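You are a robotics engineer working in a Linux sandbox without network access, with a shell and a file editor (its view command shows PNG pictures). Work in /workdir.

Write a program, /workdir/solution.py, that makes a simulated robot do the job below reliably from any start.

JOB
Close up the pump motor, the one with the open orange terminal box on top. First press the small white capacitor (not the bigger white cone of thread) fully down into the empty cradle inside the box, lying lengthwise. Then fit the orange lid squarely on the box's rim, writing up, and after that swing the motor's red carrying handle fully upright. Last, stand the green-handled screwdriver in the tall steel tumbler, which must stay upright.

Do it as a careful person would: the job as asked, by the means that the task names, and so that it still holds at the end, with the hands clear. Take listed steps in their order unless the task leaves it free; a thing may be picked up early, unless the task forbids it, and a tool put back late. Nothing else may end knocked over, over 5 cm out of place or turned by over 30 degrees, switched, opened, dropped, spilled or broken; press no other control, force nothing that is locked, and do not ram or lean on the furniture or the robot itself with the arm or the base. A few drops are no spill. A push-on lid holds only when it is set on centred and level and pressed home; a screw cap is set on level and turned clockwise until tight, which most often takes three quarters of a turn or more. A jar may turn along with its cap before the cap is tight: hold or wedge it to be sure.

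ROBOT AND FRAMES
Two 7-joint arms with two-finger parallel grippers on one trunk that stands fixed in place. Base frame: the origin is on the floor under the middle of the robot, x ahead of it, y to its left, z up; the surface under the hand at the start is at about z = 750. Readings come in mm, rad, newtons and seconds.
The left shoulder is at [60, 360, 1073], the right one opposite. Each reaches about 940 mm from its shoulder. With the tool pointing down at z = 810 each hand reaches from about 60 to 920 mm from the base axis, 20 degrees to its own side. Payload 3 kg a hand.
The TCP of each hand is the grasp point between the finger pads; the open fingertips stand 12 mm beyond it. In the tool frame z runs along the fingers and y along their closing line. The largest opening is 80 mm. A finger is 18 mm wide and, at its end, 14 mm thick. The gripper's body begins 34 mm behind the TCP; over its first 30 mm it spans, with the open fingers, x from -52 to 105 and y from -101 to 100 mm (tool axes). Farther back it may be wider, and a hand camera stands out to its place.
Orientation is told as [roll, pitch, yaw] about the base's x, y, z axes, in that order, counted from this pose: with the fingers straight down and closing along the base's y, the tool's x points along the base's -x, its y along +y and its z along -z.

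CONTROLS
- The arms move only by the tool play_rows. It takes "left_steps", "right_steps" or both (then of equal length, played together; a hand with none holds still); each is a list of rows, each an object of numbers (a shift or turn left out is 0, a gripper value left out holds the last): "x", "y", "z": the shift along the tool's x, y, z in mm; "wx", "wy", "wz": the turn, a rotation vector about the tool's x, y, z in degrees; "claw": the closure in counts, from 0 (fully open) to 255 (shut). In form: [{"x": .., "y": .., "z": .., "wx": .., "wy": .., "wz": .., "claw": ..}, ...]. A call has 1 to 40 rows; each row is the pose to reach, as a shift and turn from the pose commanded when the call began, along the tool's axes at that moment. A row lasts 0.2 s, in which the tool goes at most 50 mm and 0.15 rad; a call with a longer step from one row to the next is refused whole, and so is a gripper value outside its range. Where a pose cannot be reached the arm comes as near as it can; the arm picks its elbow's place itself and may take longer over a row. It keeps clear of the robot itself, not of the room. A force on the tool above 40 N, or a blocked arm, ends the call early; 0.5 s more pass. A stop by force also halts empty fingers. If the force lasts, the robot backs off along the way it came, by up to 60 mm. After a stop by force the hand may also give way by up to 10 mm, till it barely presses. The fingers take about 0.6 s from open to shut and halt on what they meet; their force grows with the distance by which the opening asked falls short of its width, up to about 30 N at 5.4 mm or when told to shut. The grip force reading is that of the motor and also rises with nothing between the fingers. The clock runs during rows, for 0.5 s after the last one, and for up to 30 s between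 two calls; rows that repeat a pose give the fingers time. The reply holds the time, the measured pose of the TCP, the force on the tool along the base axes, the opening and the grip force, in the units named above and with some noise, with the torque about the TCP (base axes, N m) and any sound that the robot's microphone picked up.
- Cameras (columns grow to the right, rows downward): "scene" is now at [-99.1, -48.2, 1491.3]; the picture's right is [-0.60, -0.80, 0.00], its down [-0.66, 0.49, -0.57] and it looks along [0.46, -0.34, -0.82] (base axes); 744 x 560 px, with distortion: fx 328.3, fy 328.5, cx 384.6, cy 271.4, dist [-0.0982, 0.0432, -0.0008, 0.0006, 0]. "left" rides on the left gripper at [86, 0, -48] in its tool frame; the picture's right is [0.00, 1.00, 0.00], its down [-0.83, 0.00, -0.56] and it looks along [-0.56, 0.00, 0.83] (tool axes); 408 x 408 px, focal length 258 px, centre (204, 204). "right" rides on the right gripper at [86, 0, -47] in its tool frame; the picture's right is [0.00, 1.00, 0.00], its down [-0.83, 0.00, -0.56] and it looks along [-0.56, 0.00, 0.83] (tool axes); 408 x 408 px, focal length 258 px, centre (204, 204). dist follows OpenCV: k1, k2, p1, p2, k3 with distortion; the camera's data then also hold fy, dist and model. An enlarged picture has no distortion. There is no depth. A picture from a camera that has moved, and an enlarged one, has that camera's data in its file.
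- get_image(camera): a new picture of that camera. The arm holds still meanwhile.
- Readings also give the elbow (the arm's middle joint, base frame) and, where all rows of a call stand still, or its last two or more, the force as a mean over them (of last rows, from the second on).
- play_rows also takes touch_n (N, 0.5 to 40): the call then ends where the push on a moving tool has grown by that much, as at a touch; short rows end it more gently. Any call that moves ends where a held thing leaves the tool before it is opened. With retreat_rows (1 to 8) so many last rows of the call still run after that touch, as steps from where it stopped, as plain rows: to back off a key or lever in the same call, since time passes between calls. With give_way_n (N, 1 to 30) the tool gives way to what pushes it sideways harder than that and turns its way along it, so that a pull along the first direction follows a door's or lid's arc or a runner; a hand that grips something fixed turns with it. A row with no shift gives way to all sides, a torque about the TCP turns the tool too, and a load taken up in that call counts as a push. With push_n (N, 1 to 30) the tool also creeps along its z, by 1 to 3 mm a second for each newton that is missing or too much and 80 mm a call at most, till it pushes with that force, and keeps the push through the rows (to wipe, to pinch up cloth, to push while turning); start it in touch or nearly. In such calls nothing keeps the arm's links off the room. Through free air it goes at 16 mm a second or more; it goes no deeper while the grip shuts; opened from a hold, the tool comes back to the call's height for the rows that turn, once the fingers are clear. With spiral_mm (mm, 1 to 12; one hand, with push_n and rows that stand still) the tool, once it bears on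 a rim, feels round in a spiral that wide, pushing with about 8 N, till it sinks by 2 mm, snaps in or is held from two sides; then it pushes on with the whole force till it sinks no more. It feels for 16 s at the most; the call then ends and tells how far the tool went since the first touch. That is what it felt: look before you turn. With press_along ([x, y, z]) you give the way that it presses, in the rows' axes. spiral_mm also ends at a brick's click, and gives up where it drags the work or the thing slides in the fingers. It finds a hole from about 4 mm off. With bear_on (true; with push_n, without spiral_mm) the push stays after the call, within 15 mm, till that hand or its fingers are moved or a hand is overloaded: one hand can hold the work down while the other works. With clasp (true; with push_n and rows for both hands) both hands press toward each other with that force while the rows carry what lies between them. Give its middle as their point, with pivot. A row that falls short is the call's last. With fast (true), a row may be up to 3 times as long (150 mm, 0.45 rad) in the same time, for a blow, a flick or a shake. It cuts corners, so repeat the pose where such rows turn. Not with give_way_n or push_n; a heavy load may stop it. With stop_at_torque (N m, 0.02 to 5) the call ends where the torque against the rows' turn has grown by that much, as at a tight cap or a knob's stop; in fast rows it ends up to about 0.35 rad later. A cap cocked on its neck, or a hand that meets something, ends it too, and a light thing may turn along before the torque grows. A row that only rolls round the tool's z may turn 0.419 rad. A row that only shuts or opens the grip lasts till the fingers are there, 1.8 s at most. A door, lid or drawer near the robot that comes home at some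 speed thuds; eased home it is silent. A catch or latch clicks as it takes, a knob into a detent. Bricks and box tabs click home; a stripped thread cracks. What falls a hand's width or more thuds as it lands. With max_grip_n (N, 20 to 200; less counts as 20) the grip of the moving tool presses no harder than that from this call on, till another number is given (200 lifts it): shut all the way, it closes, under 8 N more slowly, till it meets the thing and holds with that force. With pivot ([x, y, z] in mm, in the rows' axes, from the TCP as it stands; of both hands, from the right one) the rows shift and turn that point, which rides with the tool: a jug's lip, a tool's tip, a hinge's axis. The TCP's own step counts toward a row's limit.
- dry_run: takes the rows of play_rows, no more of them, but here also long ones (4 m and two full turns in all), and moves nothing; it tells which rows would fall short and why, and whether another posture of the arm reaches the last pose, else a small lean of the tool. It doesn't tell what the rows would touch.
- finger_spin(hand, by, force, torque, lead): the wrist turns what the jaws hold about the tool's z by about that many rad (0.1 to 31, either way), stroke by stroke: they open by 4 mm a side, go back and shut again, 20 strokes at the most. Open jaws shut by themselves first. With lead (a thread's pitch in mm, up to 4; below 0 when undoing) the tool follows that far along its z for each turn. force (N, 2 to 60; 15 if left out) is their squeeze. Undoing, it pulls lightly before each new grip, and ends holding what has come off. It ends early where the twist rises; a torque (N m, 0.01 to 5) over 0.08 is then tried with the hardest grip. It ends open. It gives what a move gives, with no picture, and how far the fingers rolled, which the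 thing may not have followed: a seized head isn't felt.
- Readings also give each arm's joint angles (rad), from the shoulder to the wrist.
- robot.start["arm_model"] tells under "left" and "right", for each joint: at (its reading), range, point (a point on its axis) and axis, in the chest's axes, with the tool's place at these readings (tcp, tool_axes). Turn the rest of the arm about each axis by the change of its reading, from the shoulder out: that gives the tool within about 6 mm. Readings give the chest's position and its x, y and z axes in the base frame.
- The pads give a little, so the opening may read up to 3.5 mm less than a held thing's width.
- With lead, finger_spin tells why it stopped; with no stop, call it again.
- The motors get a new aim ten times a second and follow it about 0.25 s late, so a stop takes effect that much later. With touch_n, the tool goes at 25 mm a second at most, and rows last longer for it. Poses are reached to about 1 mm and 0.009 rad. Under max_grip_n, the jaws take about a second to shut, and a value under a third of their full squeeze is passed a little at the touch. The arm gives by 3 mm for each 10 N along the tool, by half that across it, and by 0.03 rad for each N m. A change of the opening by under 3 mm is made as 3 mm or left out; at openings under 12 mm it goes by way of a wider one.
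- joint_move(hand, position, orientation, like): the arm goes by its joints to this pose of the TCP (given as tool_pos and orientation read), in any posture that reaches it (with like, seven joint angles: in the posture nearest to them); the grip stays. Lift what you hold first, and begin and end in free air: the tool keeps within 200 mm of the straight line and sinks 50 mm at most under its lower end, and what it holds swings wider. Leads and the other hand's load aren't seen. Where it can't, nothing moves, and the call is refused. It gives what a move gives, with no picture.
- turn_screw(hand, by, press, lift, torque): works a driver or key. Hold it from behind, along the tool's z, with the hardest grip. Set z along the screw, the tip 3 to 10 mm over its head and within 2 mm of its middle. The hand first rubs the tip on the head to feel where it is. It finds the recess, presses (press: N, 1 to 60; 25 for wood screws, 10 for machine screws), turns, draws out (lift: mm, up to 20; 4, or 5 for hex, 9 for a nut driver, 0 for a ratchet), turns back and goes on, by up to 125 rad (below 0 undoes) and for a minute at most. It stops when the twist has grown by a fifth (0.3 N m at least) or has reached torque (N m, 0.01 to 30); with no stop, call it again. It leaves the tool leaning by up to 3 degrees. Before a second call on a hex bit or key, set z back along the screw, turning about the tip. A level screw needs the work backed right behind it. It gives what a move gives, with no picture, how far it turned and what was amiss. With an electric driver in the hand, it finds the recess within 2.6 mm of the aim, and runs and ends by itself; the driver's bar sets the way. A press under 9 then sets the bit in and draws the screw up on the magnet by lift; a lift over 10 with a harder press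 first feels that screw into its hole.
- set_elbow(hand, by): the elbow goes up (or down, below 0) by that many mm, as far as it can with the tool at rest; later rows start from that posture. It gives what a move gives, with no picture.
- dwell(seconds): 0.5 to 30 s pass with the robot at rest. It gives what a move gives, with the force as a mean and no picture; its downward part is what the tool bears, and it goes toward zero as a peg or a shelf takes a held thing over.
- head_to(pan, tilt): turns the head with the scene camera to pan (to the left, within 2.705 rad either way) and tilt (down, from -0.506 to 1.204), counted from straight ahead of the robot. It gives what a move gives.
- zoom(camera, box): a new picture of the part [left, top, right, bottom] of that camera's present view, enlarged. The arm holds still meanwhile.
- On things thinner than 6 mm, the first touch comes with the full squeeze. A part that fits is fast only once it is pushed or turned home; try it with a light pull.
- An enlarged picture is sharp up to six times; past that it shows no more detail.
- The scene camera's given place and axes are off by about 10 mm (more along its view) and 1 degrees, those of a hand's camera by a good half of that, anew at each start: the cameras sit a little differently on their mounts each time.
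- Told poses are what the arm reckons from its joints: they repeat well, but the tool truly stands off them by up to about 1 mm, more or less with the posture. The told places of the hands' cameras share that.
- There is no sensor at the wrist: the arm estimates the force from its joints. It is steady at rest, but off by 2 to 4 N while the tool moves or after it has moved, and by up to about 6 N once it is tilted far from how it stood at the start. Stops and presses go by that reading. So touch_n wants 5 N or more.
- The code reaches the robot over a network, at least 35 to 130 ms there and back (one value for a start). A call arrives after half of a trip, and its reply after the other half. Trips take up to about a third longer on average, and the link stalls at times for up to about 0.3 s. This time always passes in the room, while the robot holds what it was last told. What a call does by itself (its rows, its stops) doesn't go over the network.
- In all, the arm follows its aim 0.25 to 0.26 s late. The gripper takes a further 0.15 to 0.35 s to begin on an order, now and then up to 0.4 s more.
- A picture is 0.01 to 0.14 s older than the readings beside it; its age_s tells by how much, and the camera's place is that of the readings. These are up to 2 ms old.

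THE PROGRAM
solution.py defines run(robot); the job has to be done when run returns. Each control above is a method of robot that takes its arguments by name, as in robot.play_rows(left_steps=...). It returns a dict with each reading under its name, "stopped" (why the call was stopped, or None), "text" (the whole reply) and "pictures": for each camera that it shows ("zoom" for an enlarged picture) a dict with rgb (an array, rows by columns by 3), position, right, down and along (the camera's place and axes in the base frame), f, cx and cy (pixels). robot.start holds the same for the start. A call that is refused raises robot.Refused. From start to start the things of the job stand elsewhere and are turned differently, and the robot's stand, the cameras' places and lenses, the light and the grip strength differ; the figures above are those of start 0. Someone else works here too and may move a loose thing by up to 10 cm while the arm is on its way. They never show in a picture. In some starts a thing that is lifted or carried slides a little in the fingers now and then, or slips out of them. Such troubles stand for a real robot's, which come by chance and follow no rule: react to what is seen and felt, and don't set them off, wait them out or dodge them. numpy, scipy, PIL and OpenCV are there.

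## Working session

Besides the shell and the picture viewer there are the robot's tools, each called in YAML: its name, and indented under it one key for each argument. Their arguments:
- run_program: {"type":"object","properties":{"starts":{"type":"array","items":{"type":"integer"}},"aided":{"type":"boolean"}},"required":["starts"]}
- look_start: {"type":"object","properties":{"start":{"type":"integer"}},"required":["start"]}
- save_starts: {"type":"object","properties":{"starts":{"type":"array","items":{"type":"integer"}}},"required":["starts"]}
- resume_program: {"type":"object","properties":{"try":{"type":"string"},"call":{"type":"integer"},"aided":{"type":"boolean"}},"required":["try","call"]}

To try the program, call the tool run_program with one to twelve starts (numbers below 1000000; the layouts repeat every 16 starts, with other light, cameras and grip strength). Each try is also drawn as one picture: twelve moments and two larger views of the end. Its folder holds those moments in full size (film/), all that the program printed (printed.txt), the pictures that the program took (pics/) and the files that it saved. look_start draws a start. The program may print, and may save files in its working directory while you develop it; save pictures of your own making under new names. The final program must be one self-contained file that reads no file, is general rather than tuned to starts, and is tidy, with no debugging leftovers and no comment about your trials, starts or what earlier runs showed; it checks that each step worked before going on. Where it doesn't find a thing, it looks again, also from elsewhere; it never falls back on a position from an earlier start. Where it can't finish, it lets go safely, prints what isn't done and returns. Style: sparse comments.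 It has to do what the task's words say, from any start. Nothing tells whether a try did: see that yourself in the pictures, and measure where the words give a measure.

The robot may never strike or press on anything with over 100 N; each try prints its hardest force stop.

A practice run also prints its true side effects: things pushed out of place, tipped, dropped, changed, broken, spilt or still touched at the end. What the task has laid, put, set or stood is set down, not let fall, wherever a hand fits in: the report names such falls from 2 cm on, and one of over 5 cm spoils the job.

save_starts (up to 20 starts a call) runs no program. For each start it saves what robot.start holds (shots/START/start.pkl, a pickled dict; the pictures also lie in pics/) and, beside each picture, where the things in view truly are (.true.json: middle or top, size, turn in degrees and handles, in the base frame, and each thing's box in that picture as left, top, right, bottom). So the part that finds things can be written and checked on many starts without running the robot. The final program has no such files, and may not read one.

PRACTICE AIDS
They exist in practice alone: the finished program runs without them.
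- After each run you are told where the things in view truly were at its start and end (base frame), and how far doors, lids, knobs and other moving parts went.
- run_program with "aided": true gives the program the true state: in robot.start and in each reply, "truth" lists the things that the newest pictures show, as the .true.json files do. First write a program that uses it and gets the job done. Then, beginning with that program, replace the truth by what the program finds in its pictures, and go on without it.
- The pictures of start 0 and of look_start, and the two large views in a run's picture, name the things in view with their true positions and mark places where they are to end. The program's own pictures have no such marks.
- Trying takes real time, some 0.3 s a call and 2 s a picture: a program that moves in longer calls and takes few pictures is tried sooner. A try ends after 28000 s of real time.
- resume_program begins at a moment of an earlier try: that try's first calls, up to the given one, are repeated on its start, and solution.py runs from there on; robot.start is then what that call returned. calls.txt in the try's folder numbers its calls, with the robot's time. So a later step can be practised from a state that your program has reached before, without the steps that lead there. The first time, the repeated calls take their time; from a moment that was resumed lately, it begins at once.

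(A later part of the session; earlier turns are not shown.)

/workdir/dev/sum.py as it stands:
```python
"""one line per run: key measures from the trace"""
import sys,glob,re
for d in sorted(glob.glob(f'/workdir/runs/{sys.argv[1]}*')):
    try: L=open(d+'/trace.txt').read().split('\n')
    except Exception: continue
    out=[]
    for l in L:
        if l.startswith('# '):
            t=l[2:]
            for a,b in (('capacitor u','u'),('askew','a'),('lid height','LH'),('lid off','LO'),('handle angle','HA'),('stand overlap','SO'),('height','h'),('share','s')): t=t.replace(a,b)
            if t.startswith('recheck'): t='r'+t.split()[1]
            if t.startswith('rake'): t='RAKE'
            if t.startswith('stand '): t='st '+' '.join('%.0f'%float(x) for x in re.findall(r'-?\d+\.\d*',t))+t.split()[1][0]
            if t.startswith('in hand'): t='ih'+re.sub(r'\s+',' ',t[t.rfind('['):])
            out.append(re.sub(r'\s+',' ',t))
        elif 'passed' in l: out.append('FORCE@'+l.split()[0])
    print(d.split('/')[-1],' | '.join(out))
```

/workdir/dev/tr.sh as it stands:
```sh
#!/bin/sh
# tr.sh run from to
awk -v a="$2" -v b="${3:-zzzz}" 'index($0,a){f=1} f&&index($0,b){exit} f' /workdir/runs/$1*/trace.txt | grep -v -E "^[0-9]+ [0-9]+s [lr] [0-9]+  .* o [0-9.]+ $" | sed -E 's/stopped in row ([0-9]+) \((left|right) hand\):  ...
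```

run_program:
  starts: [128,129,130,131,132,133,134,135,136,137,138,139]
  aided: true

```text
start 128: the program ran to its end; ended at 249 s after 146 calls; force stops 0; side effects: box lid tipped; box lid was dropped, not set down; picture: runs/026_start128/film.png
truly, at the start (base frame, mm): new capacitor middle [585.0, -54.0, 766.0], turned -105.0 degrees; capacitor cradle top [415.0, -182.0, 869.0], turned -79.0 degrees; terminal box lid middle [385.0, -5.0, 763.0], turned -94.0 degrees; terminal box rim top [429.0, -179.0, 902.0], turned -79.0 degrees; carrying handle middle [486.0, -168.0, 862.0], turned to -110.0 degrees (shut -110.0, open 0.0); green screwdriver middle [750.0, -239.0, 760.0], turned -90.0 degrees; steel tumbler middle [383.0, -504.0, 807.0], turned 90.0 degrees; pump motor middle [433.0, -197.0, 826.0], turned -79.0 degrees; lid screw middle [424.0, -362.0, 753.0], turned -68.0 degrees; lid screw middle [400.0, -355.0, 753.0], turned 2.0 degrees; thick cotton string middle [399.0, -392.0, 752.0]; white thread middle [366.0, -403.0, 751.0]; pliers handle middle [502.0, -321.0, 756.0], turned to -0.0 degrees (shut 0.0, open 30.0); red pliers middle [522.0, -337.0, 756.0], turned -151.0 degrees; white thread cone middle [578.0, -397.0, 777.0], turned -69.0 degrees; teal wire middle [547.0, -354.0, 760.0]
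truly, at the end (base frame, mm): new capacitor middle [415.0, -182.0, 886.0], turned -79.0 degrees; capacitor cradle top [415.0, -182.0, 869.0], turned -79.0 degrees; terminal box lid middle [398.0, 117.0, 772.0], turned 114.0 degrees; terminal box rim top [429.0, -179.0, 902.0], turned -79.0 degrees; carrying handle middle [486.0, -168.0, 862.0], turned to -110.0 degrees (shut -110.0, open 0.0); green screwdriver middle [750.0, -239.0, 760.0], turned -90.0 degrees; steel tumbler middle [383.0, -504.0, 807.0], turned 90.0 degrees; 14 mm wrench socket middle [449.0, -693.0, 764.0], turned 129.0 degrees; steel gear middle [463.0, -653.0, 760.0], turned -90.0 degrees; round tin middle [475.0, -672.0, 766.0], turned -90.0 degrees; yellow screwdriver middle [488.0, -760.0, 762.0], turned 3.0 degrees; 17 mm wrench socket middle [493.0, -696.0, 766.0], turned 37.0 degrees; 12 mm wrench socket middle [509.0, -660.0, 769.0], turned -90.0 degrees; combination spanner middle [478.0, -504.0, 754.0], turned -107.0 degrees; rewound stator middle [615.0, -655.0, 801.0], turned -90.0 degrees; long tie bolt middle [464.0, -468.0, 753.0], turned -126.0 degrees
truly, parts that move: carrying handle turns from -110 (shut) to 0 (open) degrees: -110 at the start, -110 to -110 on the way, -110 at the end; pliers handle turns from 0 (shut) to 30 (open) degrees: -0 at the start, -0 to -0 on the way, -0 at the end; motor fan turns from 0 (shut) to 360 (open) degrees: 0 at the start, 0 to 0 on the way, -0 at the end
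fit_lid: something is in the way of the lid
fit_lid: the lid is no longer where it was
fit_lid: the lid is no longer where it was
fit_lid: the lid is no longer where it was
fit_lid: the lid is no longer where it was
fit_lid: the lid is no longer where it was
Not done: the lid, the handle, the screwdriver

start 129: the program ran to its end; ended at 319 s after 169 calls; force stops 0; side effects: none; picture: runs/026_start129/film.png
truly, at the start (base frame, mm): new capacitor middle [616.0, 421.0, 766.0], turned -144.0 degrees; capacitor cradle top [515.0, 118.0, 869.0], turned -79.0 degrees; terminal box lid middle [510.0, 307.0, 763.0], turned -33.0 degrees; terminal box rim top [529.0, 121.0, 902.0], turned -79.0 degrees; carrying handle middle [586.0, 132.0, 862.0], turned to -110.0 degrees (shut -110.0, open 0.0); green screwdriver middle [850.0, 61.0, 760.0], turned -90.0 degrees; steel tumbler middle [486.0, -243.0, 808.0], turned 105.0 degrees; white thread cone middle [678.0, -97.0, 777.0], turned -69.0 degrees; teal wire middle [650.0, -88.0, 761.0]; teal wire middle [647.0, -54.0, 760.0]; red motor lead middle [704.0, 15.0, 776.0]; rusty 12 mm nut middle [606.0, -159.0, 753.0], turned -21.0 degrees; red pliers middle [622.0, -37.0, 756.0], turned -151.0 degrees; thin wire offcut middle [584.0, -170.0, 757.0]; 18 mm steel washer middle [626.0, -170.0, 751.0], turned -90.0 degrees; thin wire offcut middle [575.0, -171.0, 755.0]
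truly, at the end (base frame, mm): capacitor cradle top [515.0, 118.0, 869.0], turned -79.0 degrees; terminal box lid middle [529.0, 120.0, 912.0], turned -79.0 degrees; terminal box rim top [529.0, 121.0, 902.0], turned -79.0 degrees; carrying handle middle [530.0, 121.0, 945.0], turned to -0.5 degrees (shut -110.0, open 0.0); green screwdriver middle [477.0, -240.0, 834.0], turned 20.0 degrees; steel tumbler middle [486.0, -243.0, 808.0], turned 105.0 degrees; brass impeller middle [485.0, 502.0, 757.0], turned -90.0 degrees; ceiling fan cover middle [561.0, 672.0, 771.0], turned -90.0 degrees
truly, parts that move: carrying handle turns from -110 (shut) to 0 (open) degrees: -110 at the start, -110 to 0 on the way, -0.5 at the end; motor fan turns from 0 (shut) to 360 (open) degrees: 0 at the start, 0 to 0 on the way, 0 at the end; pliers handle turns from 0 (shut) to 30 (open) degrees: -0 at the start, -0 to -0 on the way, -0 at the end

start 130: the program ran to its end; ended at 535 s after 268 calls; force stops 0; side effects: none; picture: runs/026_start130/film.png
truly, at the start (base frame, mm): new capacitor middle [700.0, 168.0, 766.0], turned -90.0 degrees; capacitor cradle top [515.0, 18.0, 869.0], turned -79.0 degrees; terminal box lid middle [496.0, 191.0, 763.0], turned -4.0 degrees; terminal box rim top [529.0, 21.0, 902.0], turned -79.0 degrees; carrying handle middle [586.0, 32.0, 862.0], turned to -110.0 degrees (shut -110.0, open 0.0); green screwdriver middle [850.0, -39.0, 760.0], turned -90.0 degrees; steel tumbler middle [511.0, -286.0, 807.0], turned -90.0 degrees; white thread cone middle [678.0, -197.0, 777.0], turned -69.0 degrees; teal wire middle [650.0, -188.0, 761.0]; teal wire middle [647.0, -154.0, 760.0]; thin wire offcut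 middle [584.0, -270.0, 757.0]; rusty 12 mm nut middle [606.0, -259.0, 753.0], turned -21.0 degrees; motor fan middle [516.0, 90.0, 812.0], turned to 0.0 degrees (shut 0.0, open 360.0); thin wire offcut middle [575.0, -271.0, 755.0]; red pliers middle [622.0, -137.0, 756.0], turned -151.0 degrees; 18 mm steel washer middle [626.0, -270.0, 751.0], turned -90.0 degrees
truly, at the end (base frame, mm): capacitor cradle top [515.0, 18.0, 869.0], turned -79.0 degrees; terminal box lid middle [529.0, 20.0, 912.0], turned -79.0 degrees; terminal box rim top [529.0, 21.0, 902.0], turned -79.0 degrees; carrying handle middle [531.0, 21.0, 945.0], turned to -2.2 degrees (shut -110.0, open 0.0); green screwdriver middle [520.0, -281.0, 833.0], turned -131.0 degrees; steel tumbler middle [510.0, -286.0, 807.0], turned -90.0 degrees; yellow screwdriver middle [588.0, -560.0, 762.0], turned 3.0 degrees
truly, parts that move: carrying handle turns from -110 (shut) to 0 (open) degrees: -110 at the start, -110 to 0 on the way, -2.2 at the end; motor fan turns from 0 (shut) to 360 (open) degrees: 0 at the start, 0 to 0 on the way, -0 at the end; pliers handle turns from 0 (shut) to 30 (open) degrees: -0 at the start, -0 to -0 on the way, -0 at the end; cooler motor shaft turns from 0 (shut) to 360 (open) degrees: -0 at the start, -0 to -0 on the way, -0 at the end
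stand_driver: it slipped out of the fingers
stand_driver: it slipped out of the fingers

start 131: the program ran to its end; ended at 364 s after 207 calls; force stops 0; side effects: none; picture: runs/026_start131/film.png
truly, at the start (base frame, mm): new capacitor middle [568.0, 174.0, 766.0], turned 21.0 degrees; capacitor cradle top [465.0, -132.0, 869.0], turned -79.0 degrees; terminal box lid middle [482.0, 22.0, 763.0], turned 3.0 degrees; terminal box rim top [479.0, -129.0, 902.0], turned -79.0 degrees; carrying handle middle [536.0, -118.0, 862.0], turned to -110.0 degrees (shut -110.0, open 0.0); green screwdriver middle [800.0, -189.0, 760.0], turned -90.0 degrees; steel tumbler middle [461.0, -435.0, 807.0], turned -90.0 degrees; thin wire offcut middle [534.0, -420.0, 757.0]; ring spanner middle [673.0, 141.0, 754.0], turned 65.0 degrees; white thread cone middle [628.0, -347.0, 777.0], turned -69.0 degrees; thin wire offcut middle [525.0, -421.0, 755.0]; long tie bolt middle [514.0, -418.0, 753.0], turned -126.0 degrees; rusty 12 mm nut middle [556.0, -409.0, 753.0], turned -21.0 degrees; stepped coil former middle [663.0, 299.0, 817.0], turned -90.0 degrees; shaft seal middle [606.0, 83.0, 753.0], turned -90.0 degrees; teal wire middle [600.0, -337.0, 761.0]
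truly, at the end (base frame, mm): capacitor cradle top [465.0, -132.0, 869.0], turned -79.0 degrees; terminal box lid middle [479.0, -130.0, 912.0], turned 101.0 degrees; terminal box rim top [479.0, -129.0, 902.0], turned -79.0 degrees; carrying handle middle [479.0, -129.0, 945.0], turned to -0.2 degrees (shut -110.0, open 0.0); green screwdriver middle [469.0, -442.0, 833.0], turned 130.0 degrees; steel tumbler middle [461.0, -435.0, 807.0], turned -90.0 degrees; 14 mm wrench socket middle [499.0, -643.0, 764.0], turned 129.0 degrees; yellow screwdriver middle [538.0, -710.0, 762.0], turned 3.0 degrees; steel gear middle [513.0, -603.0, 760.0], turned -90.0 degrees; round tin middle [525.0, -622.0, 766.0], turned -90.0 degrees; 17 mm wrench socket middle [543.0, -646.0, 766.0], turned 37.0 degrees; 12 mm wrench socket middle [559.0, -610.0, 769.0], turned -90.0 degrees
truly, parts that move: carrying handle turns from -110 (shut) to 0 (open) degrees: -110 at the start, -110 to 0 on the way, -0.2 at the end; motor fan turns from 0 (shut) to 360 (open) degrees: 0 at the start, 0 to 0 on the way, -0 at the end; pliers handle turns from 0 (shut) to 30 (open) degrees: -0 at the start, -0 to -0 on the way, -0 at the end; cooler motor shaft turns from 0 (shut) to 360 (open) degrees: -0 at the start, -0 to -0 on the way, -0 at the end

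start 132: the program ran to its end; ended at 308 s after 167 calls; force stops 0; side effects: none; picture: runs/026_start132/film.png
truly, at the start (base frame, mm): new capacitor middle [600.0, -32.0, 766.0], turned -90.0 degrees; capacitor cradle top [415.0, -182.0, 869.0], turned -79.0 degrees; terminal box lid middle [428.0, 7.0, 763.0], turned -91.0 degrees; terminal box rim top [429.0, -179.0, 902.0], turned -79.0 degrees; carrying handle middle [486.0, -168.0, 862.0], turned to -110.0 degrees (shut -110.0, open 0.0); green screwdriver middle [750.0, -239.0, 760.0], turned -90.0 degrees; steel tumbler middle [411.0, -485.0, 807.0], turned -90.0 degrees; black motor cable middle [495.0, -144.0, 809.0]; shaft seal middle [556.0, 33.0, 753.0], turned -90.0 degrees; small blue screwdriver middle [693.0, 5.0, 754.0], turned 79.0 degrees; lid screw middle [539.0, -54.0, 753.0], turned -118.0 degrees; lid screw middle [528.0, -61.0, 753.0], turned 62.0 degrees; motor fan middle [416.0, -110.0, 812.0], turned to 0.0 degrees (shut 0.0, open 360.0); 10 mm black nut middle [708.0, -24.0, 752.0], turned 2.0 degrees; 8 mm steel nut middle [530.0, -76.0, 752.0], turned -44.0 degrees; ring spanner middle [623.0, 91.0, 754.0], turned 65.0 degrees
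truly, at the end (base frame, mm): capacitor cradle top [415.0, -182.0, 869.0], turned -79.0 degrees; terminal box lid middle [428.0, -180.0, 912.0], turned -79.0 degrees; terminal box rim top [429.0, -179.0, 902.0], turned -79.0 degrees; carrying handle middle [430.0, -179.0, 945.0], turned to -0.9 degrees (shut -110.0, open 0.0); green screwdriver middle [408.0, -495.0, 833.0], turned 98.0 degrees; steel tumbler middle [411.0, -485.0, 807.0], turned -90.0 degrees; 14 mm wrench socket middle [449.0, -693.0, 764.0], turned 129.0 degrees; steel gear middle [463.0, -653.0, 760.0], turned -90.0 degrees; round tin middle [475.0, -672.0, 766.0], turned -90.0 degrees; yellow screwdriver middle [488.0, -760.0, 762.0], turned 3.0 degrees; 17 mm wrench socket middle [493.0, -696.0, 766.0], turned 37.0 degrees; 12 mm wrench socket middle [509.0, -660.0, 769.0], turned -90.0 degrees; combination spanner middle [478.0, -504.0, 754.0], turned -107.0 degrees; thin wire offcut middle [475.0, -471.0, 755.0]; rewound stator middle [615.0, -655.0, 801.0], turned -90.0 degrees; long tie bolt middle [464.0, -468.0, 753.0], turned -126.0 degrees
truly, parts that move: carrying handle turns from -110 (shut) to 0 (open) degrees: -110 at the start, -110 to 0 on the way, -0.9 at the end; motor fan turns from 0 (shut) to 360 (open) degrees: 0 at the start, 0 to 0 on the way, -0 at the end; pliers handle turns from 0 (shut) to 30 (open) degrees: -0 at the start, -0 to -0 on the way, -0 at the end; cooler motor shaft turns from 0 (shut) to 360 (open) degrees: -0 at the start, -0 to -0 on the way, -0 at the end

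start 133: the program ran to its end; ended at 549 s after 263 calls; force stops 0; side effects: none; picture: runs/026_start133/film.png
truly, at the start (base frame, mm): new capacitor middle [700.0, 268.0, 766.0], turned -90.0 degrees; capacitor cradle top [515.0, 118.0, 869.0], turned -79.0 degrees; terminal box lid middle [510.0, 295.0, 763.0], turned 141.0 degrees; terminal box rim top [529.0, 121.0, 902.0], turned -79.0 degrees; carrying handle middle [586.0, 132.0, 862.0], turned to -110.0 degrees (shut -110.0, open 0.0); green screwdriver middle [850.0, 61.0, 760.0], turned -90.0 degrees; steel tumbler middle [511.0, -186.0, 807.0], turned -90.0 degrees; lid screw middle [524.0, -62.0, 753.0], turned -68.0 degrees; thick cotton string middle [499.0, -92.0, 752.0]; lid screw middle [500.0, -55.0, 753.0], turned 2.0 degrees; pump motor middle [533.0, 102.0, 826.0], turned -79.0 degrees; white thread cone middle [678.0, -97.0, 777.0], turned -69.0 degrees; thin wire offcut middle [584.0, -170.0, 757.0]; thin wire offcut middle [575.0, -171.0, 755.0]; long tie bolt middle [564.0, -168.0, 753.0], turned -126.0 degrees; white thread middle [467.0, -103.0, 751.0]
truly, at the end (base frame, mm): capacitor cradle top [515.0, 118.0, 869.0], turned -79.0 degrees; terminal box lid middle [530.0, 120.0, 912.0], turned 101.0 degrees; terminal box rim top [529.0, 121.0, 902.0], turned -79.0 degrees; carrying handle middle [531.0, 121.0, 945.0], turned to -2.2 degrees (shut -110.0, open 0.0); green screwdriver middle [850.0, 61.0, 760.0], turned -90.0 degrees; steel tumbler middle [511.0, -186.0, 807.0], turned -90.0 degrees; brass impeller middle [485.0, 502.0, 757.0], turned -90.0 degrees; ceiling fan cover middle [561.0, 672.0, 771.0], turned -90.0 degrees
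truly, parts that move: carrying handle turns from -110 (shut) to 0 (open) degrees: -110 at the start, -110 to -0 on the way, -2.2 at the end; motor fan turns from 0 (shut) to 360 (open) degrees: 0 at the start, 0 to 0 on the way, -0 at the end; pliers handle turns from 0 (shut) to 30 (open) degrees: -0 at the start, -0 to -0 on the way, -0 at the end
stand_driver: the screwdriver is out of reach
stand_driver: the screwdriver is out of reach
stand_driver: the screwdriver is out of reach
stand_driver: the screwdriver is out of reach
stand_driver: the screwdriver is out of reach
stand_driver: the screwdriver is out of reach
Not done: the screwdriver

start 134: the program ran to its end; ended at 315 s after 170 calls; force stops 0; side effects: none; picture: runs/026_start134/film.png
truly, at the start (base frame, mm): new capacitor middle [700.0, 268.0, 766.0], turned -90.0 degrees; capacitor cradle top [515.0, 118.0, 869.0], turned -79.0 degrees; terminal box lid middle [537.0, 296.0, 763.0], turned 49.0 degrees; terminal box rim top [529.0, 121.0, 902.0], turned -79.0 degrees; carrying handle middle [586.0, 132.0, 862.0], turned to -110.0 degrees (shut -110.0, open 0.0); green screwdriver middle [850.0, 61.0, 760.0], turned -90.0 degrees; steel tumbler middle [511.0, -186.0, 807.0], turned -90.0 degrees; white thread cone middle [678.0, -97.0, 777.0], turned -69.0 degrees; teal wire middle [650.0, -88.0, 761.0]; 18 mm steel washer middle [626.0, -170.0, 751.0], turned -90.0 degrees; thin wire offcut middle [584.0, -170.0, 757.0]; rusty 12 mm nut middle [606.0, -159.0, 753.0], turned -21.0 degrees; combination spanner middle [623.0, -217.0, 754.0], turned -98.0 degrees; rewound stator middle [715.0, -355.0, 801.0], turned -90.0 degrees; teal wire middle [647.0, -54.0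, 760.0]; thin wire offcut middle [575.0, -171.0, 755.0]
truly, at the end (base frame, mm): capacitor cradle top [515.0, 118.0, 869.0], turned -79.0 degrees; terminal box lid middle [528.0, 120.0, 912.0], turned 101.0 degrees; terminal box rim top [529.0, 121.0, 902.0], turned -79.0 degrees; carrying handle middle [529.0, 121.0, 945.0], turned to -0.0 degrees (shut -110.0, open 0.0); green screwdriver middle [511.0, -175.0, 833.0], turned -108.0 degrees; steel tumbler middle [511.0, -186.0, 807.0], turned -90.0 degrees; brass impeller middle [485.0, 502.0, 757.0], turned -90.0 degrees; ceiling fan cover middle [561.0, 672.0, 771.0], turned -90.0 degrees
truly, parts that move: carrying handle turns from -110 (shut) to 0 (open) degrees: -110 at the start, -110 to 0 on the way, -0 at the end; motor fan turns from 0 (shut) to 360 (open) degrees: 0 at the start, 0 to 0 on the way, -0 at the end; pliers handle turns from 0 (shut) to 30 (open) degrees: -0 at the start, -0 to -0 on the way, -0 at the end

start 135: the program ran to its end; ended at 348 s after 199 calls; force stops 0; side effects: none; picture: runs/026_start135/film.png
truly, at the start (base frame, mm): new capacitor middle [608.0, -53.0, 766.0], turned 87.0 degrees; capacitor cradle top [465.0, -182.0, 869.0], turned -79.0 degrees; terminal box lid middle [484.0, 4.0, 763.0], turned -173.0 degrees; terminal box rim top [479.0, -179.0, 902.0], turned -79.0 degrees; carrying handle middle [536.0, -168.0, 862.0], turned to -110.0 degrees (shut -110.0, open 0.0); green screwdriver middle [800.0, -239.0, 760.0], turned -90.0 degrees; steel tumbler middle [439.0, -560.0, 808.0], turned -169.0 degrees; lid screw middle [450.0, -355.0, 753.0], turned 2.0 degrees; thick cotton string middle [449.0, -392.0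, 752.0]; lid screw middle [474.0, -362.0, 753.0], turned -68.0 degrees; white thread middle [417.0, -403.0, 751.0]; pump motor middle [483.0, -197.0, 826.0], turned -79.0 degrees; long tie bolt middle [514.0, -468.0, 753.0], turned -126.0 degrees; thin wire offcut middle [525.0, -471.0, 755.0]; thin wire offcut middle [534.0, -470.0, 757.0]; pliers handle middle [552.0, -321.0, 756.0], turned to -0.0 degrees (shut 0.0, open 30.0)
truly, at the end (base frame, mm): capacitor cradle top [465.0, -182.0, 869.0], turned -79.0 degrees; terminal box lid middle [479.0, -180.0, 912.0], turned -79.0 degrees; terminal box rim top [479.0, -179.0, 902.0], turned -79.0 degrees; carrying handle middle [480.0, -179.0, 945.0], turned to -0.7 degrees (shut -110.0, open 0.0); green screwdriver middle [437.0, -571.0, 832.0], turned 84.0 degrees; steel tumbler middle [437.0, -561.0, 808.0], turned -168.0 degrees; 14 mm wrench socket middle [499.0, -693.0, 764.0], turned 129.0 degrees; steel gear middle [513.0, -653.0, 760.0], turned -90.0 degrees; yellow screwdriver middle [538.0, -760.0, 762.0], turned 3.0 degrees; round tin middle [525.0, -672.0, 766.0], turned -90.0 degrees; 17 mm wrench socket middle [543.0, -696.0, 766.0], turned 37.0 degrees; 12 mm wrench socket middle [559.0, -660.0, 769.0], turned -90.0 degrees
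truly, parts that move: carrying handle turns from -110 (shut) to 0 (open) degrees: -110 at the start, -110 to 0 on the way, -0.7 at the end; pliers handle turns from 0 (shut) to 30 (open) degrees: -0 at the start, -0 to -0 on the way, -0 at the end; motor fan turns from 0 (shut) to 360 (open) degrees: 0 at the start, 0 to 0 on the way, -0 at the end; cooler motor shaft turns from 0 (shut) to 360 (open) degrees: -0 at the start, -0 to -0 on the way, -0 at the end
fit_lid: it slipped out of the fingers

start 136: the program ran to its end; ended at 382 s after 209 calls; force stops 0; side effects: none; picture: runs/026_start136/film.png
truly, at the start (base frame, mm): new capacitor middle [700.0, 68.0, 766.0], turned -90.0 degrees; capacitor cradle top [515.0, -82.0, 869.0], turned -79.0 degrees; terminal box lid middle [502.0, 69.0, 763.0], turned -176.0 degrees; terminal box rim top [529.0, -79.0, 902.0], turned -79.0 degrees; carrying handle middle [586.0, -68.0, 862.0], turned to -110.0 degrees (shut -110.0, open 0.0); green screwdriver middle [850.0, -139.0, 760.0], turned -90.0 degrees; steel tumbler middle [486.0, -416.0, 807.0], turned -84.0 degrees; motor fan middle [516.0, -10.0, 812.0], turned to 0.0 degrees (shut 0.0, open 360.0); rusty casing bolt middle [514.0, 223.0, 753.0], turned 90.0 degrees; casing bolt middle [546.0, 252.0, 753.0], turned -34.0 degrees; casing bolt middle [496.0, 211.0, 753.0], turned 124.0 degrees; stepped coil former middle [713.0, 349.0, 817.0], turned -90.0 degrees; 13 mm steel nut middle [480.0, 195.0, 753.0], turned -90.0 degrees; thin wire offcut middle [575.0, -371.0, 755.0]; thin wire offcut middle [584.0, -370.0, 757.0]; shaft seal middle [656.0, 133.0, 753.0], turned -90.0 degrees
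truly, at the end (base frame, mm): capacitor cradle top [515.0, -82.0, 869.0], turned -79.0 degrees; terminal box lid middle [528.0, -80.0, 912.0], turned -79.0 degrees; terminal box rim top [529.0, -79.0, 902.0], turned -79.0 degrees; carrying handle middle [531.0, -79.0, 945.0], turned to -1.6 degrees (shut -110.0, open 0.0); green screwdriver middle [492.0, -424.0, 833.0], turned 132.0 degrees; steel tumbler middle [486.0, -416.0, 807.0], turned -84.0 degrees; yellow screwdriver middle [588.0, -660.0, 762.0], turned 3.0 degrees; 14 mm wrench socket middle [549.0, -593.0, 764.0], turned 129.0 degrees
truly, parts that move: carrying handle turns from -110 (shut) to 0 (open) degrees: -110 at the start, -110 to 0 on the way, -1.6 at the end; motor fan turns from 0 (shut) to 360 (open) degrees: 0 at the start, 0 to 0 on the way, 0 at the end; pliers handle turns from 0 (shut) to 30 (open) degrees: -0 at the start, -0 to -0 on the way, -0 at the end; cooler motor shaft turns from 0 (shut) to 360 (open) degrees: -0 at the start, -0 to -0 on the way, -0 at the end
ready_driver: something is in the way of the hand

start 137: the program ran to its end; ended at 337 s after 180 calls; force stops 1, the hardest at 40 N; side effects: none; picture: runs/026_start137/film.png
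truly, at the start (base frame, mm): new capacitor middle [700.0, 268.0, 766.0], turned -90.0 degrees; capacitor cradle top [515.0, 118.0, 869.0], turned -79.0 degrees; terminal box lid middle [512.0, 309.0, 763.0], turned -83.0 degrees; terminal box rim top [529.0, 121.0, 902.0], turned -79.0 degrees; carrying handle middle [586.0, 132.0, 862.0], turned to -110.0 degrees (shut -110.0, open 0.0); green screwdriver middle [850.0, 61.0, 760.0], turned -90.0 degrees; steel tumbler middle [511.0, -186.0, 807.0], turned -90.0 degrees; lid screw middle [524.0, -62.0, 753.0], turned -68.0 degrees; thick cotton string middle [499.0, -92.0, 752.0]; motor fan middle [516.0, 190.0, 812.0], turned to 0.0 degrees (shut 0.0, open 360.0); long tie bolt middle [564.0, -168.0, 753.0], turned -126.0 degrees; lid screw middle [500.0, -55.0, 753.0], turned 2.0 degrees; white thread cone middle [678.0, -97.0, 777.0], turned -69.0 degrees; rusty casing bolt middle [514.0, 423.0, 753.0], turned 90.0 degrees; white thread middle [467.0, -103.0, 751.0]; casing bolt middle [496.0, 411.0, 753.0], turned 124.0 degrees
truly, at the end (base frame, mm): capacitor cradle top [515.0, 118.0, 869.0], turned -79.0 degrees; terminal box lid middle [529.0, 120.0, 912.0], turned -79.0 degrees; terminal box rim top [529.0, 121.0, 902.0], turned -79.0 degrees; carrying handle middle [530.0, 121.0, 945.0], turned to -0.8 degrees (shut -110.0, open 0.0); green screwdriver middle [499.0, -183.0, 833.0], turned 32.0 degrees; steel tumbler middle [511.0, -186.0, 807.0], turned -90.0 degrees; brass impeller middle [485.0, 502.0, 757.0], turned -90.0 degrees; ceiling fan cover middle [561.0, 672.0, 771.0], turned -90.0 degrees
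truly, parts that move: carrying handle turns from -110 (shut) to 0 (open) degrees: -110 at the start, -110 to 0 on the way, -0.8 at the end; motor fan turns from 0 (shut) to 360 (open) degrees: 0 at the start, 0 to 0 on the way, -0 at the end; pliers handle turns from 0 (shut) to 30 (open) degrees: -0 at the start, -0 to -0 on the way, -0 at the end
fit_lid: the lid is no longer where it was

start 138: the program ran to its end; ended at 409 s after 245 calls; force stops 0; side effects: none; picture: runs/026_start138/film.png
truly, at the start (base frame, mm): new capacitor middle [650.0, 18.0, 766.0], turned -90.0 degrees; capacitor cradle top [465.0, -132.0, 869.0], turned -79.0 degrees; terminal box lid middle [485.0, 49.0, 763.0], turned -92.0 degrees; terminal box rim top [479.0, -129.0, 902.0], turned -79.0 degrees; carrying handle middle [536.0, -118.0, 862.0], turned to -110.0 degrees (shut -110.0, open 0.0); green screwdriver middle [800.0, -189.0, 760.0], turned -90.0 degrees; steel tumbler middle [461.0, -435.0, 807.0], turned -90.0 degrees; stepped coil former middle [663.0, 299.0, 817.0], turned -90.0 degrees; shaft seal middle [606.0, 83.0, 753.0], turned -90.0 degrees; ring spanner middle [673.0, 141.0, 754.0], turned 65.0 degrees; insulating paper scrap middle [634.0, 238.0, 751.0], its own corners [[583.0, 257.0, 750.0], [589.0, 207.0, 750.0], [686.0, 220.0, 750.0], [680.0, 269.0, 750.0]], 100% lying open; casing bolt middle [496.0, 202.0, 753.0], turned -34.0 degrees; cotton string middle [529.0, 254.0, 752.0]; rusty casing bolt middle [464.0, 173.0, 753.0], turned 90.0 degrees; motor fan middle [466.0, -60.0, 812.0], turned to 0.0 degrees (shut 0.0, open 360.0); lid screw middle [589.0, -4.0, 753.0], turned -118.0 degrees
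truly, at the end (base frame, mm): capacitor cradle top [465.0, -132.0, 869.0], turned -79.0 degrees; terminal box lid middle [479.0, -130.0, 912.0], turned -79.0 degrees; terminal box rim top [479.0, -129.0, 902.0], turned -79.0 degrees; carrying handle middle [479.0, -129.0, 945.0], turned to -0.0 degrees (shut -110.0, open 0.0); green screwdriver middle [459.0, -445.0, 832.0], turned 104.0 degrees; steel tumbler middle [461.0, -435.0, 807.0], turned -90.0 degrees; 14 mm wrench socket middle [499.0, -643.0, 764.0], turned 129.0 degrees; yellow screwdriver middle [538.0, -710.0, 762.0], turned 3.0 degrees; steel gear middle [513.0, -603.0, 760.0], turned -90.0 degrees; round tin middle [525.0, -622.0, 766.0], turned -90.0 degrees; 17 mm wrench socket middle [543.0, -646.0, 766.0], turned 37.0 degrees; 12 mm wrench socket middle [559.0, -610.0, 769.0], turned -90.0 degrees
truly, parts that move: carrying handle turns from -110 (shut) to 0 (open) degrees: -110 at the start, -110 to 0 on the way, -0 at the end; motor fan turns from 0 (shut) to 360 (open) degrees: 0 at the start, 0 to 0 on the way, -0 at the end; pliers handle turns from 0 (shut) to 30 (open) degrees: -0 at the start, -0 to -0 on the way, -0 at the end; cooler motor shaft turns from 0 (shut) to 360 (open) degrees: -0 at the start, -0 to -0 on the way, -0 at the end
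fit_lid: it slipped out of the fingers
fit_lid: it slipped out of the fingers
fit_lid: it slipped out of the fingers

start 139: the program ran to its end; ended at 485 s after 246 calls; force stops 0; side effects: none; picture: runs/026_start139/film.png
truly, at the start (base frame, mm): new capacitor middle [750.0, 18.0, 766.0], turned -90.0 degrees; capacitor cradle top [565.0, -132.0, 869.0], turned -79.0 degrees; terminal box lid middle [545.0, 28.0, 763.0], turned 14.0 degrees; terminal box rim top [579.0, -129.0, 902.0], turned -79.0 degrees; carrying handle middle [636.0, -118.0, 862.0], turned to -110.0 degrees (shut -110.0, open 0.0); green screwdriver middle [900.0, -189.0, 760.0], turned -90.0 degrees; steel tumbler middle [535.0, -405.0, 807.0], turned 9.0 degrees; stepped coil former middle [763.0, 299.0, 817.0], turned -90.0 degrees; casing bolt middle [596.0, 202.0, 753.0], turned -34.0 degrees; rusty casing bolt middle [564.0, 173.0, 753.0], turned 90.0 degrees; casing bolt middle [546.0, 161.0, 753.0], turned 124.0 degrees; cotton string middle [629.0, 254.0, 752.0]; 13 mm steel nut middle [530.0, 145.0, 753.0], turned -90.0 degrees; motor fan middle [566.0, -60.0, 812.0], turned to 0.0 degrees (shut 0.0, open 360.0); shaft seal middle [706.0, 83.0, 753.0], turned -90.0 degrees; cotton string middle [614.0, 268.0, 753.0]
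truly, at the end (base frame, mm): capacitor cradle top [565.0, -132.0, 869.0], turned -79.0 degrees; terminal box lid middle [578.0, -130.0, 912.0], turned 101.0 degrees; terminal box rim top [579.0, -129.0, 902.0], turned -79.0 degrees; carrying handle middle [579.0, -129.0, 945.0], turned to -0.0 degrees (shut -110.0, open 0.0); green screwdriver middle [541.0, -413.0, 833.0], turned 129.0 degrees; steel tumbler middle [535.0, -405.0, 807.0], turned 9.0 degrees
truly, parts that move: carrying handle turns from -110 (shut) to 0 (open) degrees: -110 at the start, -110 to 0 on the way, -0 at the end; motor fan turns from 0 (shut) to 360 (open) degrees: 0 at the start, 0 to 0 on the way, -0 at the end; pliers handle turns from 0 (shut) to 30 (open) degrees: -0 at the start, -0 to -0 on the way, -0 at the end; cooler motor shaft turns from 0 (shut) to 360 (open) degrees: -0 at the start, -0 to -0 on the way, -0 at the end
```

```bash
cd /workdir; dev/tr.sh 026_start128 "> take_lid" "zzz" | head -60; echo; dev/tr.sh 026_start133 "> ready_driver" | head -50
```

```text
> take_lid
> find lid
< find ([385.1,-6.2,750],-94.2,649) cpu 1.7
choose left cost 2.7 gap 30 links 116 slack 334 yaw -94 [ 0.  0. -1.] [388.6,41.6,770.5] cpu 0.1
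# recheck 0.70 [0.3 2.4 0. ] 0.1
76 139s l 7 {'touch_n': 6} [389.5,46.9,770.3] F [-3.6,-1,3.6] o 67.8 
79 144s l 8  [389,44.4,810.3] F [-0.5,-2,2] o 54.9  lid [385,-5,803,-94,0] inhand [-49.6,-0.3,7.3]
> lay_lid
80 147s l 15  [429.4,-179.6,1046.6] F [-1.3,0.3,1.3] o 54.9  lid [439,-228,1040,-79,0] inhand [-49.3,0.6,6.7]
> sight_box
81 150s l 8  [419.4,-244.9,1046.3] F [-2.2,-1.5,2.1] o 53.9  lid [412,-287,1018,-99,18] inhand [-49.7,-0.5,12.7]
< sight_box ([429.5,-179.3,902],-79.4) cpu 0.2
83 152s l 9  [419.7,-129.5,949.5] F [-3.6,-0.4,1.2] o 53.2  lid [429,-178,930,-80,1] inhand [-49.4,0.4,19.4]
84 154s l 11 {'touch_n': 5} [419.8,-129,935.9] F [-3.8,-0.2,3.7] o 53.2 STOP7  lid [429,-178,916,-80,1] inhand [-49.9,0.2,19.8]
# fit_lid: something is in the way of the lid
> withdraw
85 156s l 14  [397.6,-33.3,1013.1] F [-2,-2.2,1.4] o 44.9 STOP7 the held thing left the tool;  lid [393,106,781,114,175] inhand [139.8,3,231.8]
86 158s l 1  [397.6,-33.3,1013.1] F [-1.6,0,0.8] o 54.9  lid [398,117,772,114,175]
> take_lid
> find lid
< find ([418.4,131.6,750],162.8,150) cpu 1.1
choose left cost 2.8 gap 16 links 120 slack 321 yaw 163 [ 0.  0. -1.] [464.2,117.5,770.5] cpu 0.1
# recheck 0.21 [-6.  -0.6  0. ] 6.7
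# fit_lid: the lid is no longer where it was
> withdraw
99 176s l 10 {'touch_n': 15} [463.6,117.2,885.1] F [-1.4,-2.4,0.9] o 72.9 
> take_lid
> find lid
< find ([399.7,127.1,750],124.6,194) cpu 0.7
choose left cost 2.7 gap 15 links 120 slack 335 yaw 125 [ 0.  0. -1.] [427,87.5,770.5] cpu 0.1
# recheck 0.29 [-2.5  1.   0. ] 1.0
# fit_lid: the lid is no longer where it was
> withdraw
110 190s l 9 {'touch_n': 15} [426.7,87.9,885.5] F [-0.9,-2.7,0] o 72.9 
> take_lid
> find lid
< find ([400.5,126.1,750],124.4,164) cpu 0.9
choose left cost 2.7 gap 15 links 105 slack 333 yaw 124 [ 0.  0. -1.] [427.7,86.5,770.5] cpu 0.1
# recheck 0.30 [-3.3  1.8  0. ] 1.8
# fit_lid: the lid is no longer where it was
> withdraw
122 213s l 9 {'touch_n': 15} [427.6,86.7,885.5] F [-0.4,-1.5,1.1] o 72.9 
> take_lid
> find lid
< find ([400.5,125.8,750],124.4,76) cpu 0.9
choose left cost 2.4 gap 30 links 119 slack 419 yaw -56 [ 0.  0. -1.] [373.3,165.4,770.5] cpu 0.1
# recheck 0.32 [-0.8 -3.8  0. ] -4.1
# fit_lid: the lid is no longer where it was
> withdraw
134 231s l 9 {'touch_n': 15} [373.7,165.2,885.9] F [-1.7,-0.1,3.3] o 72.9 
> take_lid
> find lid
< find ([417.8,131.5,750],162.7,167) cpu 0.9
choose left cost 2.4 gap 15 links 120 slack 410 yaw -17 [ 0.  0. -1.] [372,145.8,770.5] cpu 0.1
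# recheck 0.25 [0.3 2.3 0. ] 0.2
# fit_lid: the lid is no longer where it was
> withdraw
145 245s l 9 {'touch_n': 15} [372.2,145.7,886.2] F [-2.4,-1.7,3.4] o 72.9 
# Not done: the lid,the handle,the screwdriver
# calls 146 time 249

> ready_driver
> find screwdriver
< find ([850.8,113.9,760.5],270.3,1894) cpu 3.4
choose left cost 3.2 gap 14 links 36 slack 11 yaw -91 [ 0.13 -0.31 -0.94] [849.5,127.9,769.4] cpu 0.1
> raise_handle
# handle angle 109.0
> swing_handle
choose left cost 3.9 gap 11 links 72 slack 77 yaw -59 [-0.68 -0.64 -0.35] [610.1,111.8,856.7] cpu 1.1
118 215s l 5 {'touch_n': 6} [610.6,112.4,857] F [0.6,0.8,-2.2] o 27.2 
120 223s l 26 {'touch_n': 18} [544.3,99.6,969.3] F [2.6,2.2,9.8] o 13.8  handle [-7.7]
121 226s l 11 {'touch_n': 9} [533.3,97.5,970.3] F [1.9,0.5,-2.8] o 13.5 STOP11 handle [-0]
122 227s l 1  [533.3,97.5,970.4] F [0.4,0.6,0] o 30.5  handle [-2.2]
# handle angle 2.0
> stand_driver
> find tumbler
< find ([510.6,-186.9,864],0,667) cpu 2.2
> find screwdriver
< find ([850.8,114,760.5],270.2,1895) cpu 0.8
choose None cpu 0.4
> rake_driver
choose None cpu 12.7
# stand_driver: the screwdriver is out of reach
> withdraw
> stand_driver
# stand overlap 0.00
> find tumbler
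< find ([510.4,-187.6,864],0,599) cpu 0.7
> find screwdriver
< find ([850.5,113.7,760.5],270.4,1933) cpu 0.7
choose None cpu 0.4
> rake_driver
choose None cpu 10.6
# stand_driver: the screwdriver is out of reach
> withdraw
> stand_driver
# stand overlap 0.00
> find tumbler
< find ([511.8,-184.9,864],0,614) cpu 0.7
> find screwdriver
< find ([850.8,113.8,760.5],270.2,1927) cpu 0.8
choose None cpu 0.4
> rake_driver
choose None cpu 11.2
# stand_driver: the screwdriver is out of reach
> withdraw
> stand_driver
# stand overlap 0.00
> find tumbler
< find ([511.2,-187.9,864],0,598) cpu 0.6
> find screwdriver
```

```bash
cd /workdir; python dev/sum.py 026 | cut -c1-900
```

```text
026_start128 r0.94 | ih[ 2.3 0. -4.2] s 0.75 | u -3.1 v -0.5 a -0.8 | h 0.3 | u -2.5 v 0.5 a -0.3 | r0.70 | fit_lid: something is in the way of the lid | r0.21 | fit_lid: the lid is no longer where it was | r0.29 | fit_lid: the lid is no longer where it was | r0.30 | fit_lid: the lid is no longer where it was | r0.32 | fit_lid: the lid is no longer where it was | r0.25 | fit_lid: the lid is no longer where it was | Not done: the lid, the handle, the screwdriver | calls 146 time 249
026_start129 r0.85 | ih[-1.9 -0. -2.2] s 0.70 | u -4.5 v 1.6 a -0.0 | h 0.4 | u -2.6 v 1.5 a -0.1 | r0.66 | LO [-1.6 1.2 0. ] a -0.5 | LH 2.0 0.3 | LO [ 0.6 -0.3 0. ] a -0.0 | HA 110.0 | HA 0.0 | r0.93 | ih[-0.4 -1.4 4. ] s 0.67 | st 1 0 -2T | SO 0.84 | calls 169 time 319
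026_start130 r0.94 | ih[-0.7 -0. -5.1] s 0.86 | u -4.0 v -0.8 a -0.3 | h 0.0 | u -2.2 v -0.1 a -0.2 | r0.77 | r0.82 | LO [ 0.1 -0.7 0. ] a 0.1 | LH -0.5 -0.4 | LO [ 1.1 -0.1 0. ] a -0.1 | r0.80 | RAKE | HA 111.0 | HA 2.0 | r0.83 | stand_driver: it slipped out of the fingers | SO 0.00 | r0.87 | stand_driver: it slipped out of the fingers | SO 0.00 | r0.79 | ih[ 5.4 -2.1 -3.4] s 0.64 | st 0 -0 -0T | SO 0.83 | calls 268 time 535
026_start131 r0.98 | ih[ 1.2 0. -8.5] s 0.76 | u -4.3 v -0.4 a -0.3 | h 4.5 | u -4.4 v -0.3 a -0.5 | h 4.6 | u -4.8 v -1.1 a -0.5 | h 4.6 | u -5.6 v -0.9 a -0.2 | h -0.1 | u -5.5 v 0.6 a 0.1 | r0.79 | r0.81 | LO [-1.3 0.1 0. ] a 0.0 | LH 1.8 0.2 | LO [ 1. -0.9 0. ] a 0.0 | HA 111.0 | HA 0.0 | r0.89 | ih[-2.2 -0.6 1.8] s 0.78 | st -0 0 -4T | SO 0.87 | calls 207 time 364
026_start132 r0.98 | ih[-0.7 -0. 7.5] s 0.74 | u -4.5 v -1.2 a -0.2 | h 0.5 | u -2.7 v -0.4 a 0.0 | r0.73 | LO [-0.5 -0.8 0. ] a 0.6 | LH 3.0 0.7 | LO [ 0.8 -0.4 0. ] a -0.1 | HA 111.0 | HA 0.0 | r0.89 | ih[-1.8 -3.2 4.3] s 0.81 | st 0 0 -2T | SO 0.86 | calls 167 time 308
026_start133 r0.98 | ih[-2.9 0. 7.1] s 0.82 | u -3.0 v -0.2 a 0.1 | h 0.3 | u -2.1 v -0.2 a -0.2 | r0.66 | LO [-1.2 -0.5 0. ] a -0.3 | LH 1.8 0.1 | LO [0.9 0.5 0. ] a -0.0 | HA 109.0 | HA 2.0 | stand_driver: the screwdriver is out of reach | SO 0.00 | stand_driver: the screwdriver is out of reach | SO 0.00 | stand_driver: the screwdriver is out of reach | SO 0.00 | stand_driver: the screwdriver is out of reach | SO 0.00 | stand_driver: the screwdriver is out of reach | SO 0.00 | stand_driver: the screwdriver is out of reach | Not done: the screwdriver | calls 263 time 549
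026_start134 r0.96 | ih[-1.4 0. -3. ] s 0.80 | u -2.1 v 0.1 a -0.5 | h 0.2 | u -1.8 v 0.5 a -0.6 | r0.77 | LO [-0.4 -0.2 0. ] a -0.7 | LH 0.0 0.1 | LO [ 0.7 -0.6 0. ] a -0.0 | HA 110.0 | HA 0.0 | r0.92 | ih[0.8 3.4 2.7] s 0.70 | st 1 0 -3T | SO 0.86 | calls 170 time 315
026_start135 r0.96 | ih[-2.5 -0. 0.2] s 0.63 | u -1.5 v 1.8 a -0.9 | h -0.1 | u -2.7 v 1.4 a -1.1 | r0.83 | r0.74 | fit_lid: it slipped out of the fingers | r0.81 | LO [-0.6 1.1 0. ] a -0.7 | LH 2.7 0.4 | LO [ 0.8 -0.4 0. ] a 0.0 | HA 111.0 | HA 0.0 | r0.87 | ih[-0.7 -8.3 3.9] s 0.77 | st -0 0 0T | SO 0.84 | calls 199 time 348
026_start136 r1.00 | ih[-1.1 -0. 1.8] s 0.70 | u -4.7 v -0.5 a -1.8 | h 0.8 | u -2.4 v 0.1 a -0.8 | r0.66 | r0.73 | LO [-1.7 -0.6 0. ] a -0.3 | LH 2.5 0.9 | LO [ 0.5 -1. 0. ] a -0.1 | r0.73 | RAKE | r0.88 | ready_driver: something is in the way of the hand | r0.91 | HA 110.0 | HA 2.0 | ih[-5.4 4.4 2.6] s 0.79 | st 1 -0 -8T | SO 0.86 | calls 209 time 382
026_start137 r0.95 | ih[-1.5 -0. 2.5] s 0.87 | u -4.4 v 0.3 a 0.2 | h 0.2 | u -4.1 v 0.5 a 0.1 | r0.24 | fit_lid: the lid is no longer where it was | r0.71 | LO [-1.8 2.3 0. ] a -1.2 | FORCE@104 | LH 3.0 0.1 | LO [ 0.5 -0.4 0. ] a -0.0 | HA 110.0 | HA 1.0 | r0.88 | ih[-0.4 0.8 3.6] s 0.76 | st 0 1 -3T | SO 0.82 | calls 180 time 337
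026_start138 r0.95 | ih[-0.1 0. -0.5] s 0.74 | u -3.9 v -0.5 a 0.2 | h 4.8 | u -4.1 v -0.3 a -0.0 | h 4.6 | u -6.0 v -0.2 a -0.1 | h 0.1 | u -2.6 v 0.2 a 0.1 | r0.71 | fit_lid: it slipped out of the fingers | r0.68 | fit_lid: it slipped out of the fingers | r0.68 | fit_lid: it slipped out of the fingers | r0.68 | LO [-0.3 0.6 0. ] a -0.2 | LH 0.1 0.2 | LO [ 0.8 -0.1 0. ] a -0.1 | HA 111.0 | HA 36.0 | HA 0.0 | r0.87 | ih[-2.2 -0.3 1.8] s 0.80 | st 0 -0 -5T | SO 0.83 | calls 245 time 409
026_start139 r0.97 | ih[-1.2 0. 2.2] s 0.75 | u -4.5 v 1.1 a 0.3 | h 0.2 | u -3.9 v 1.0 a 0.3 | r0.82 | r0.76 | LO [1.4 1.5 0. ] a -0.3 | LH 2.2 0.2 | LO [ 0.8 -0.8 0. ] a -0.0 | r0.77 | RAKE | r0.73 | RAKE | r0.85 | HA 86.0 | HA 9.0 | HA 0.0 | ih[-0.9 -3.9 0. ] s 0.75 | st -1 -0 -3T | SO 0.90 | calls 246 time 485
```

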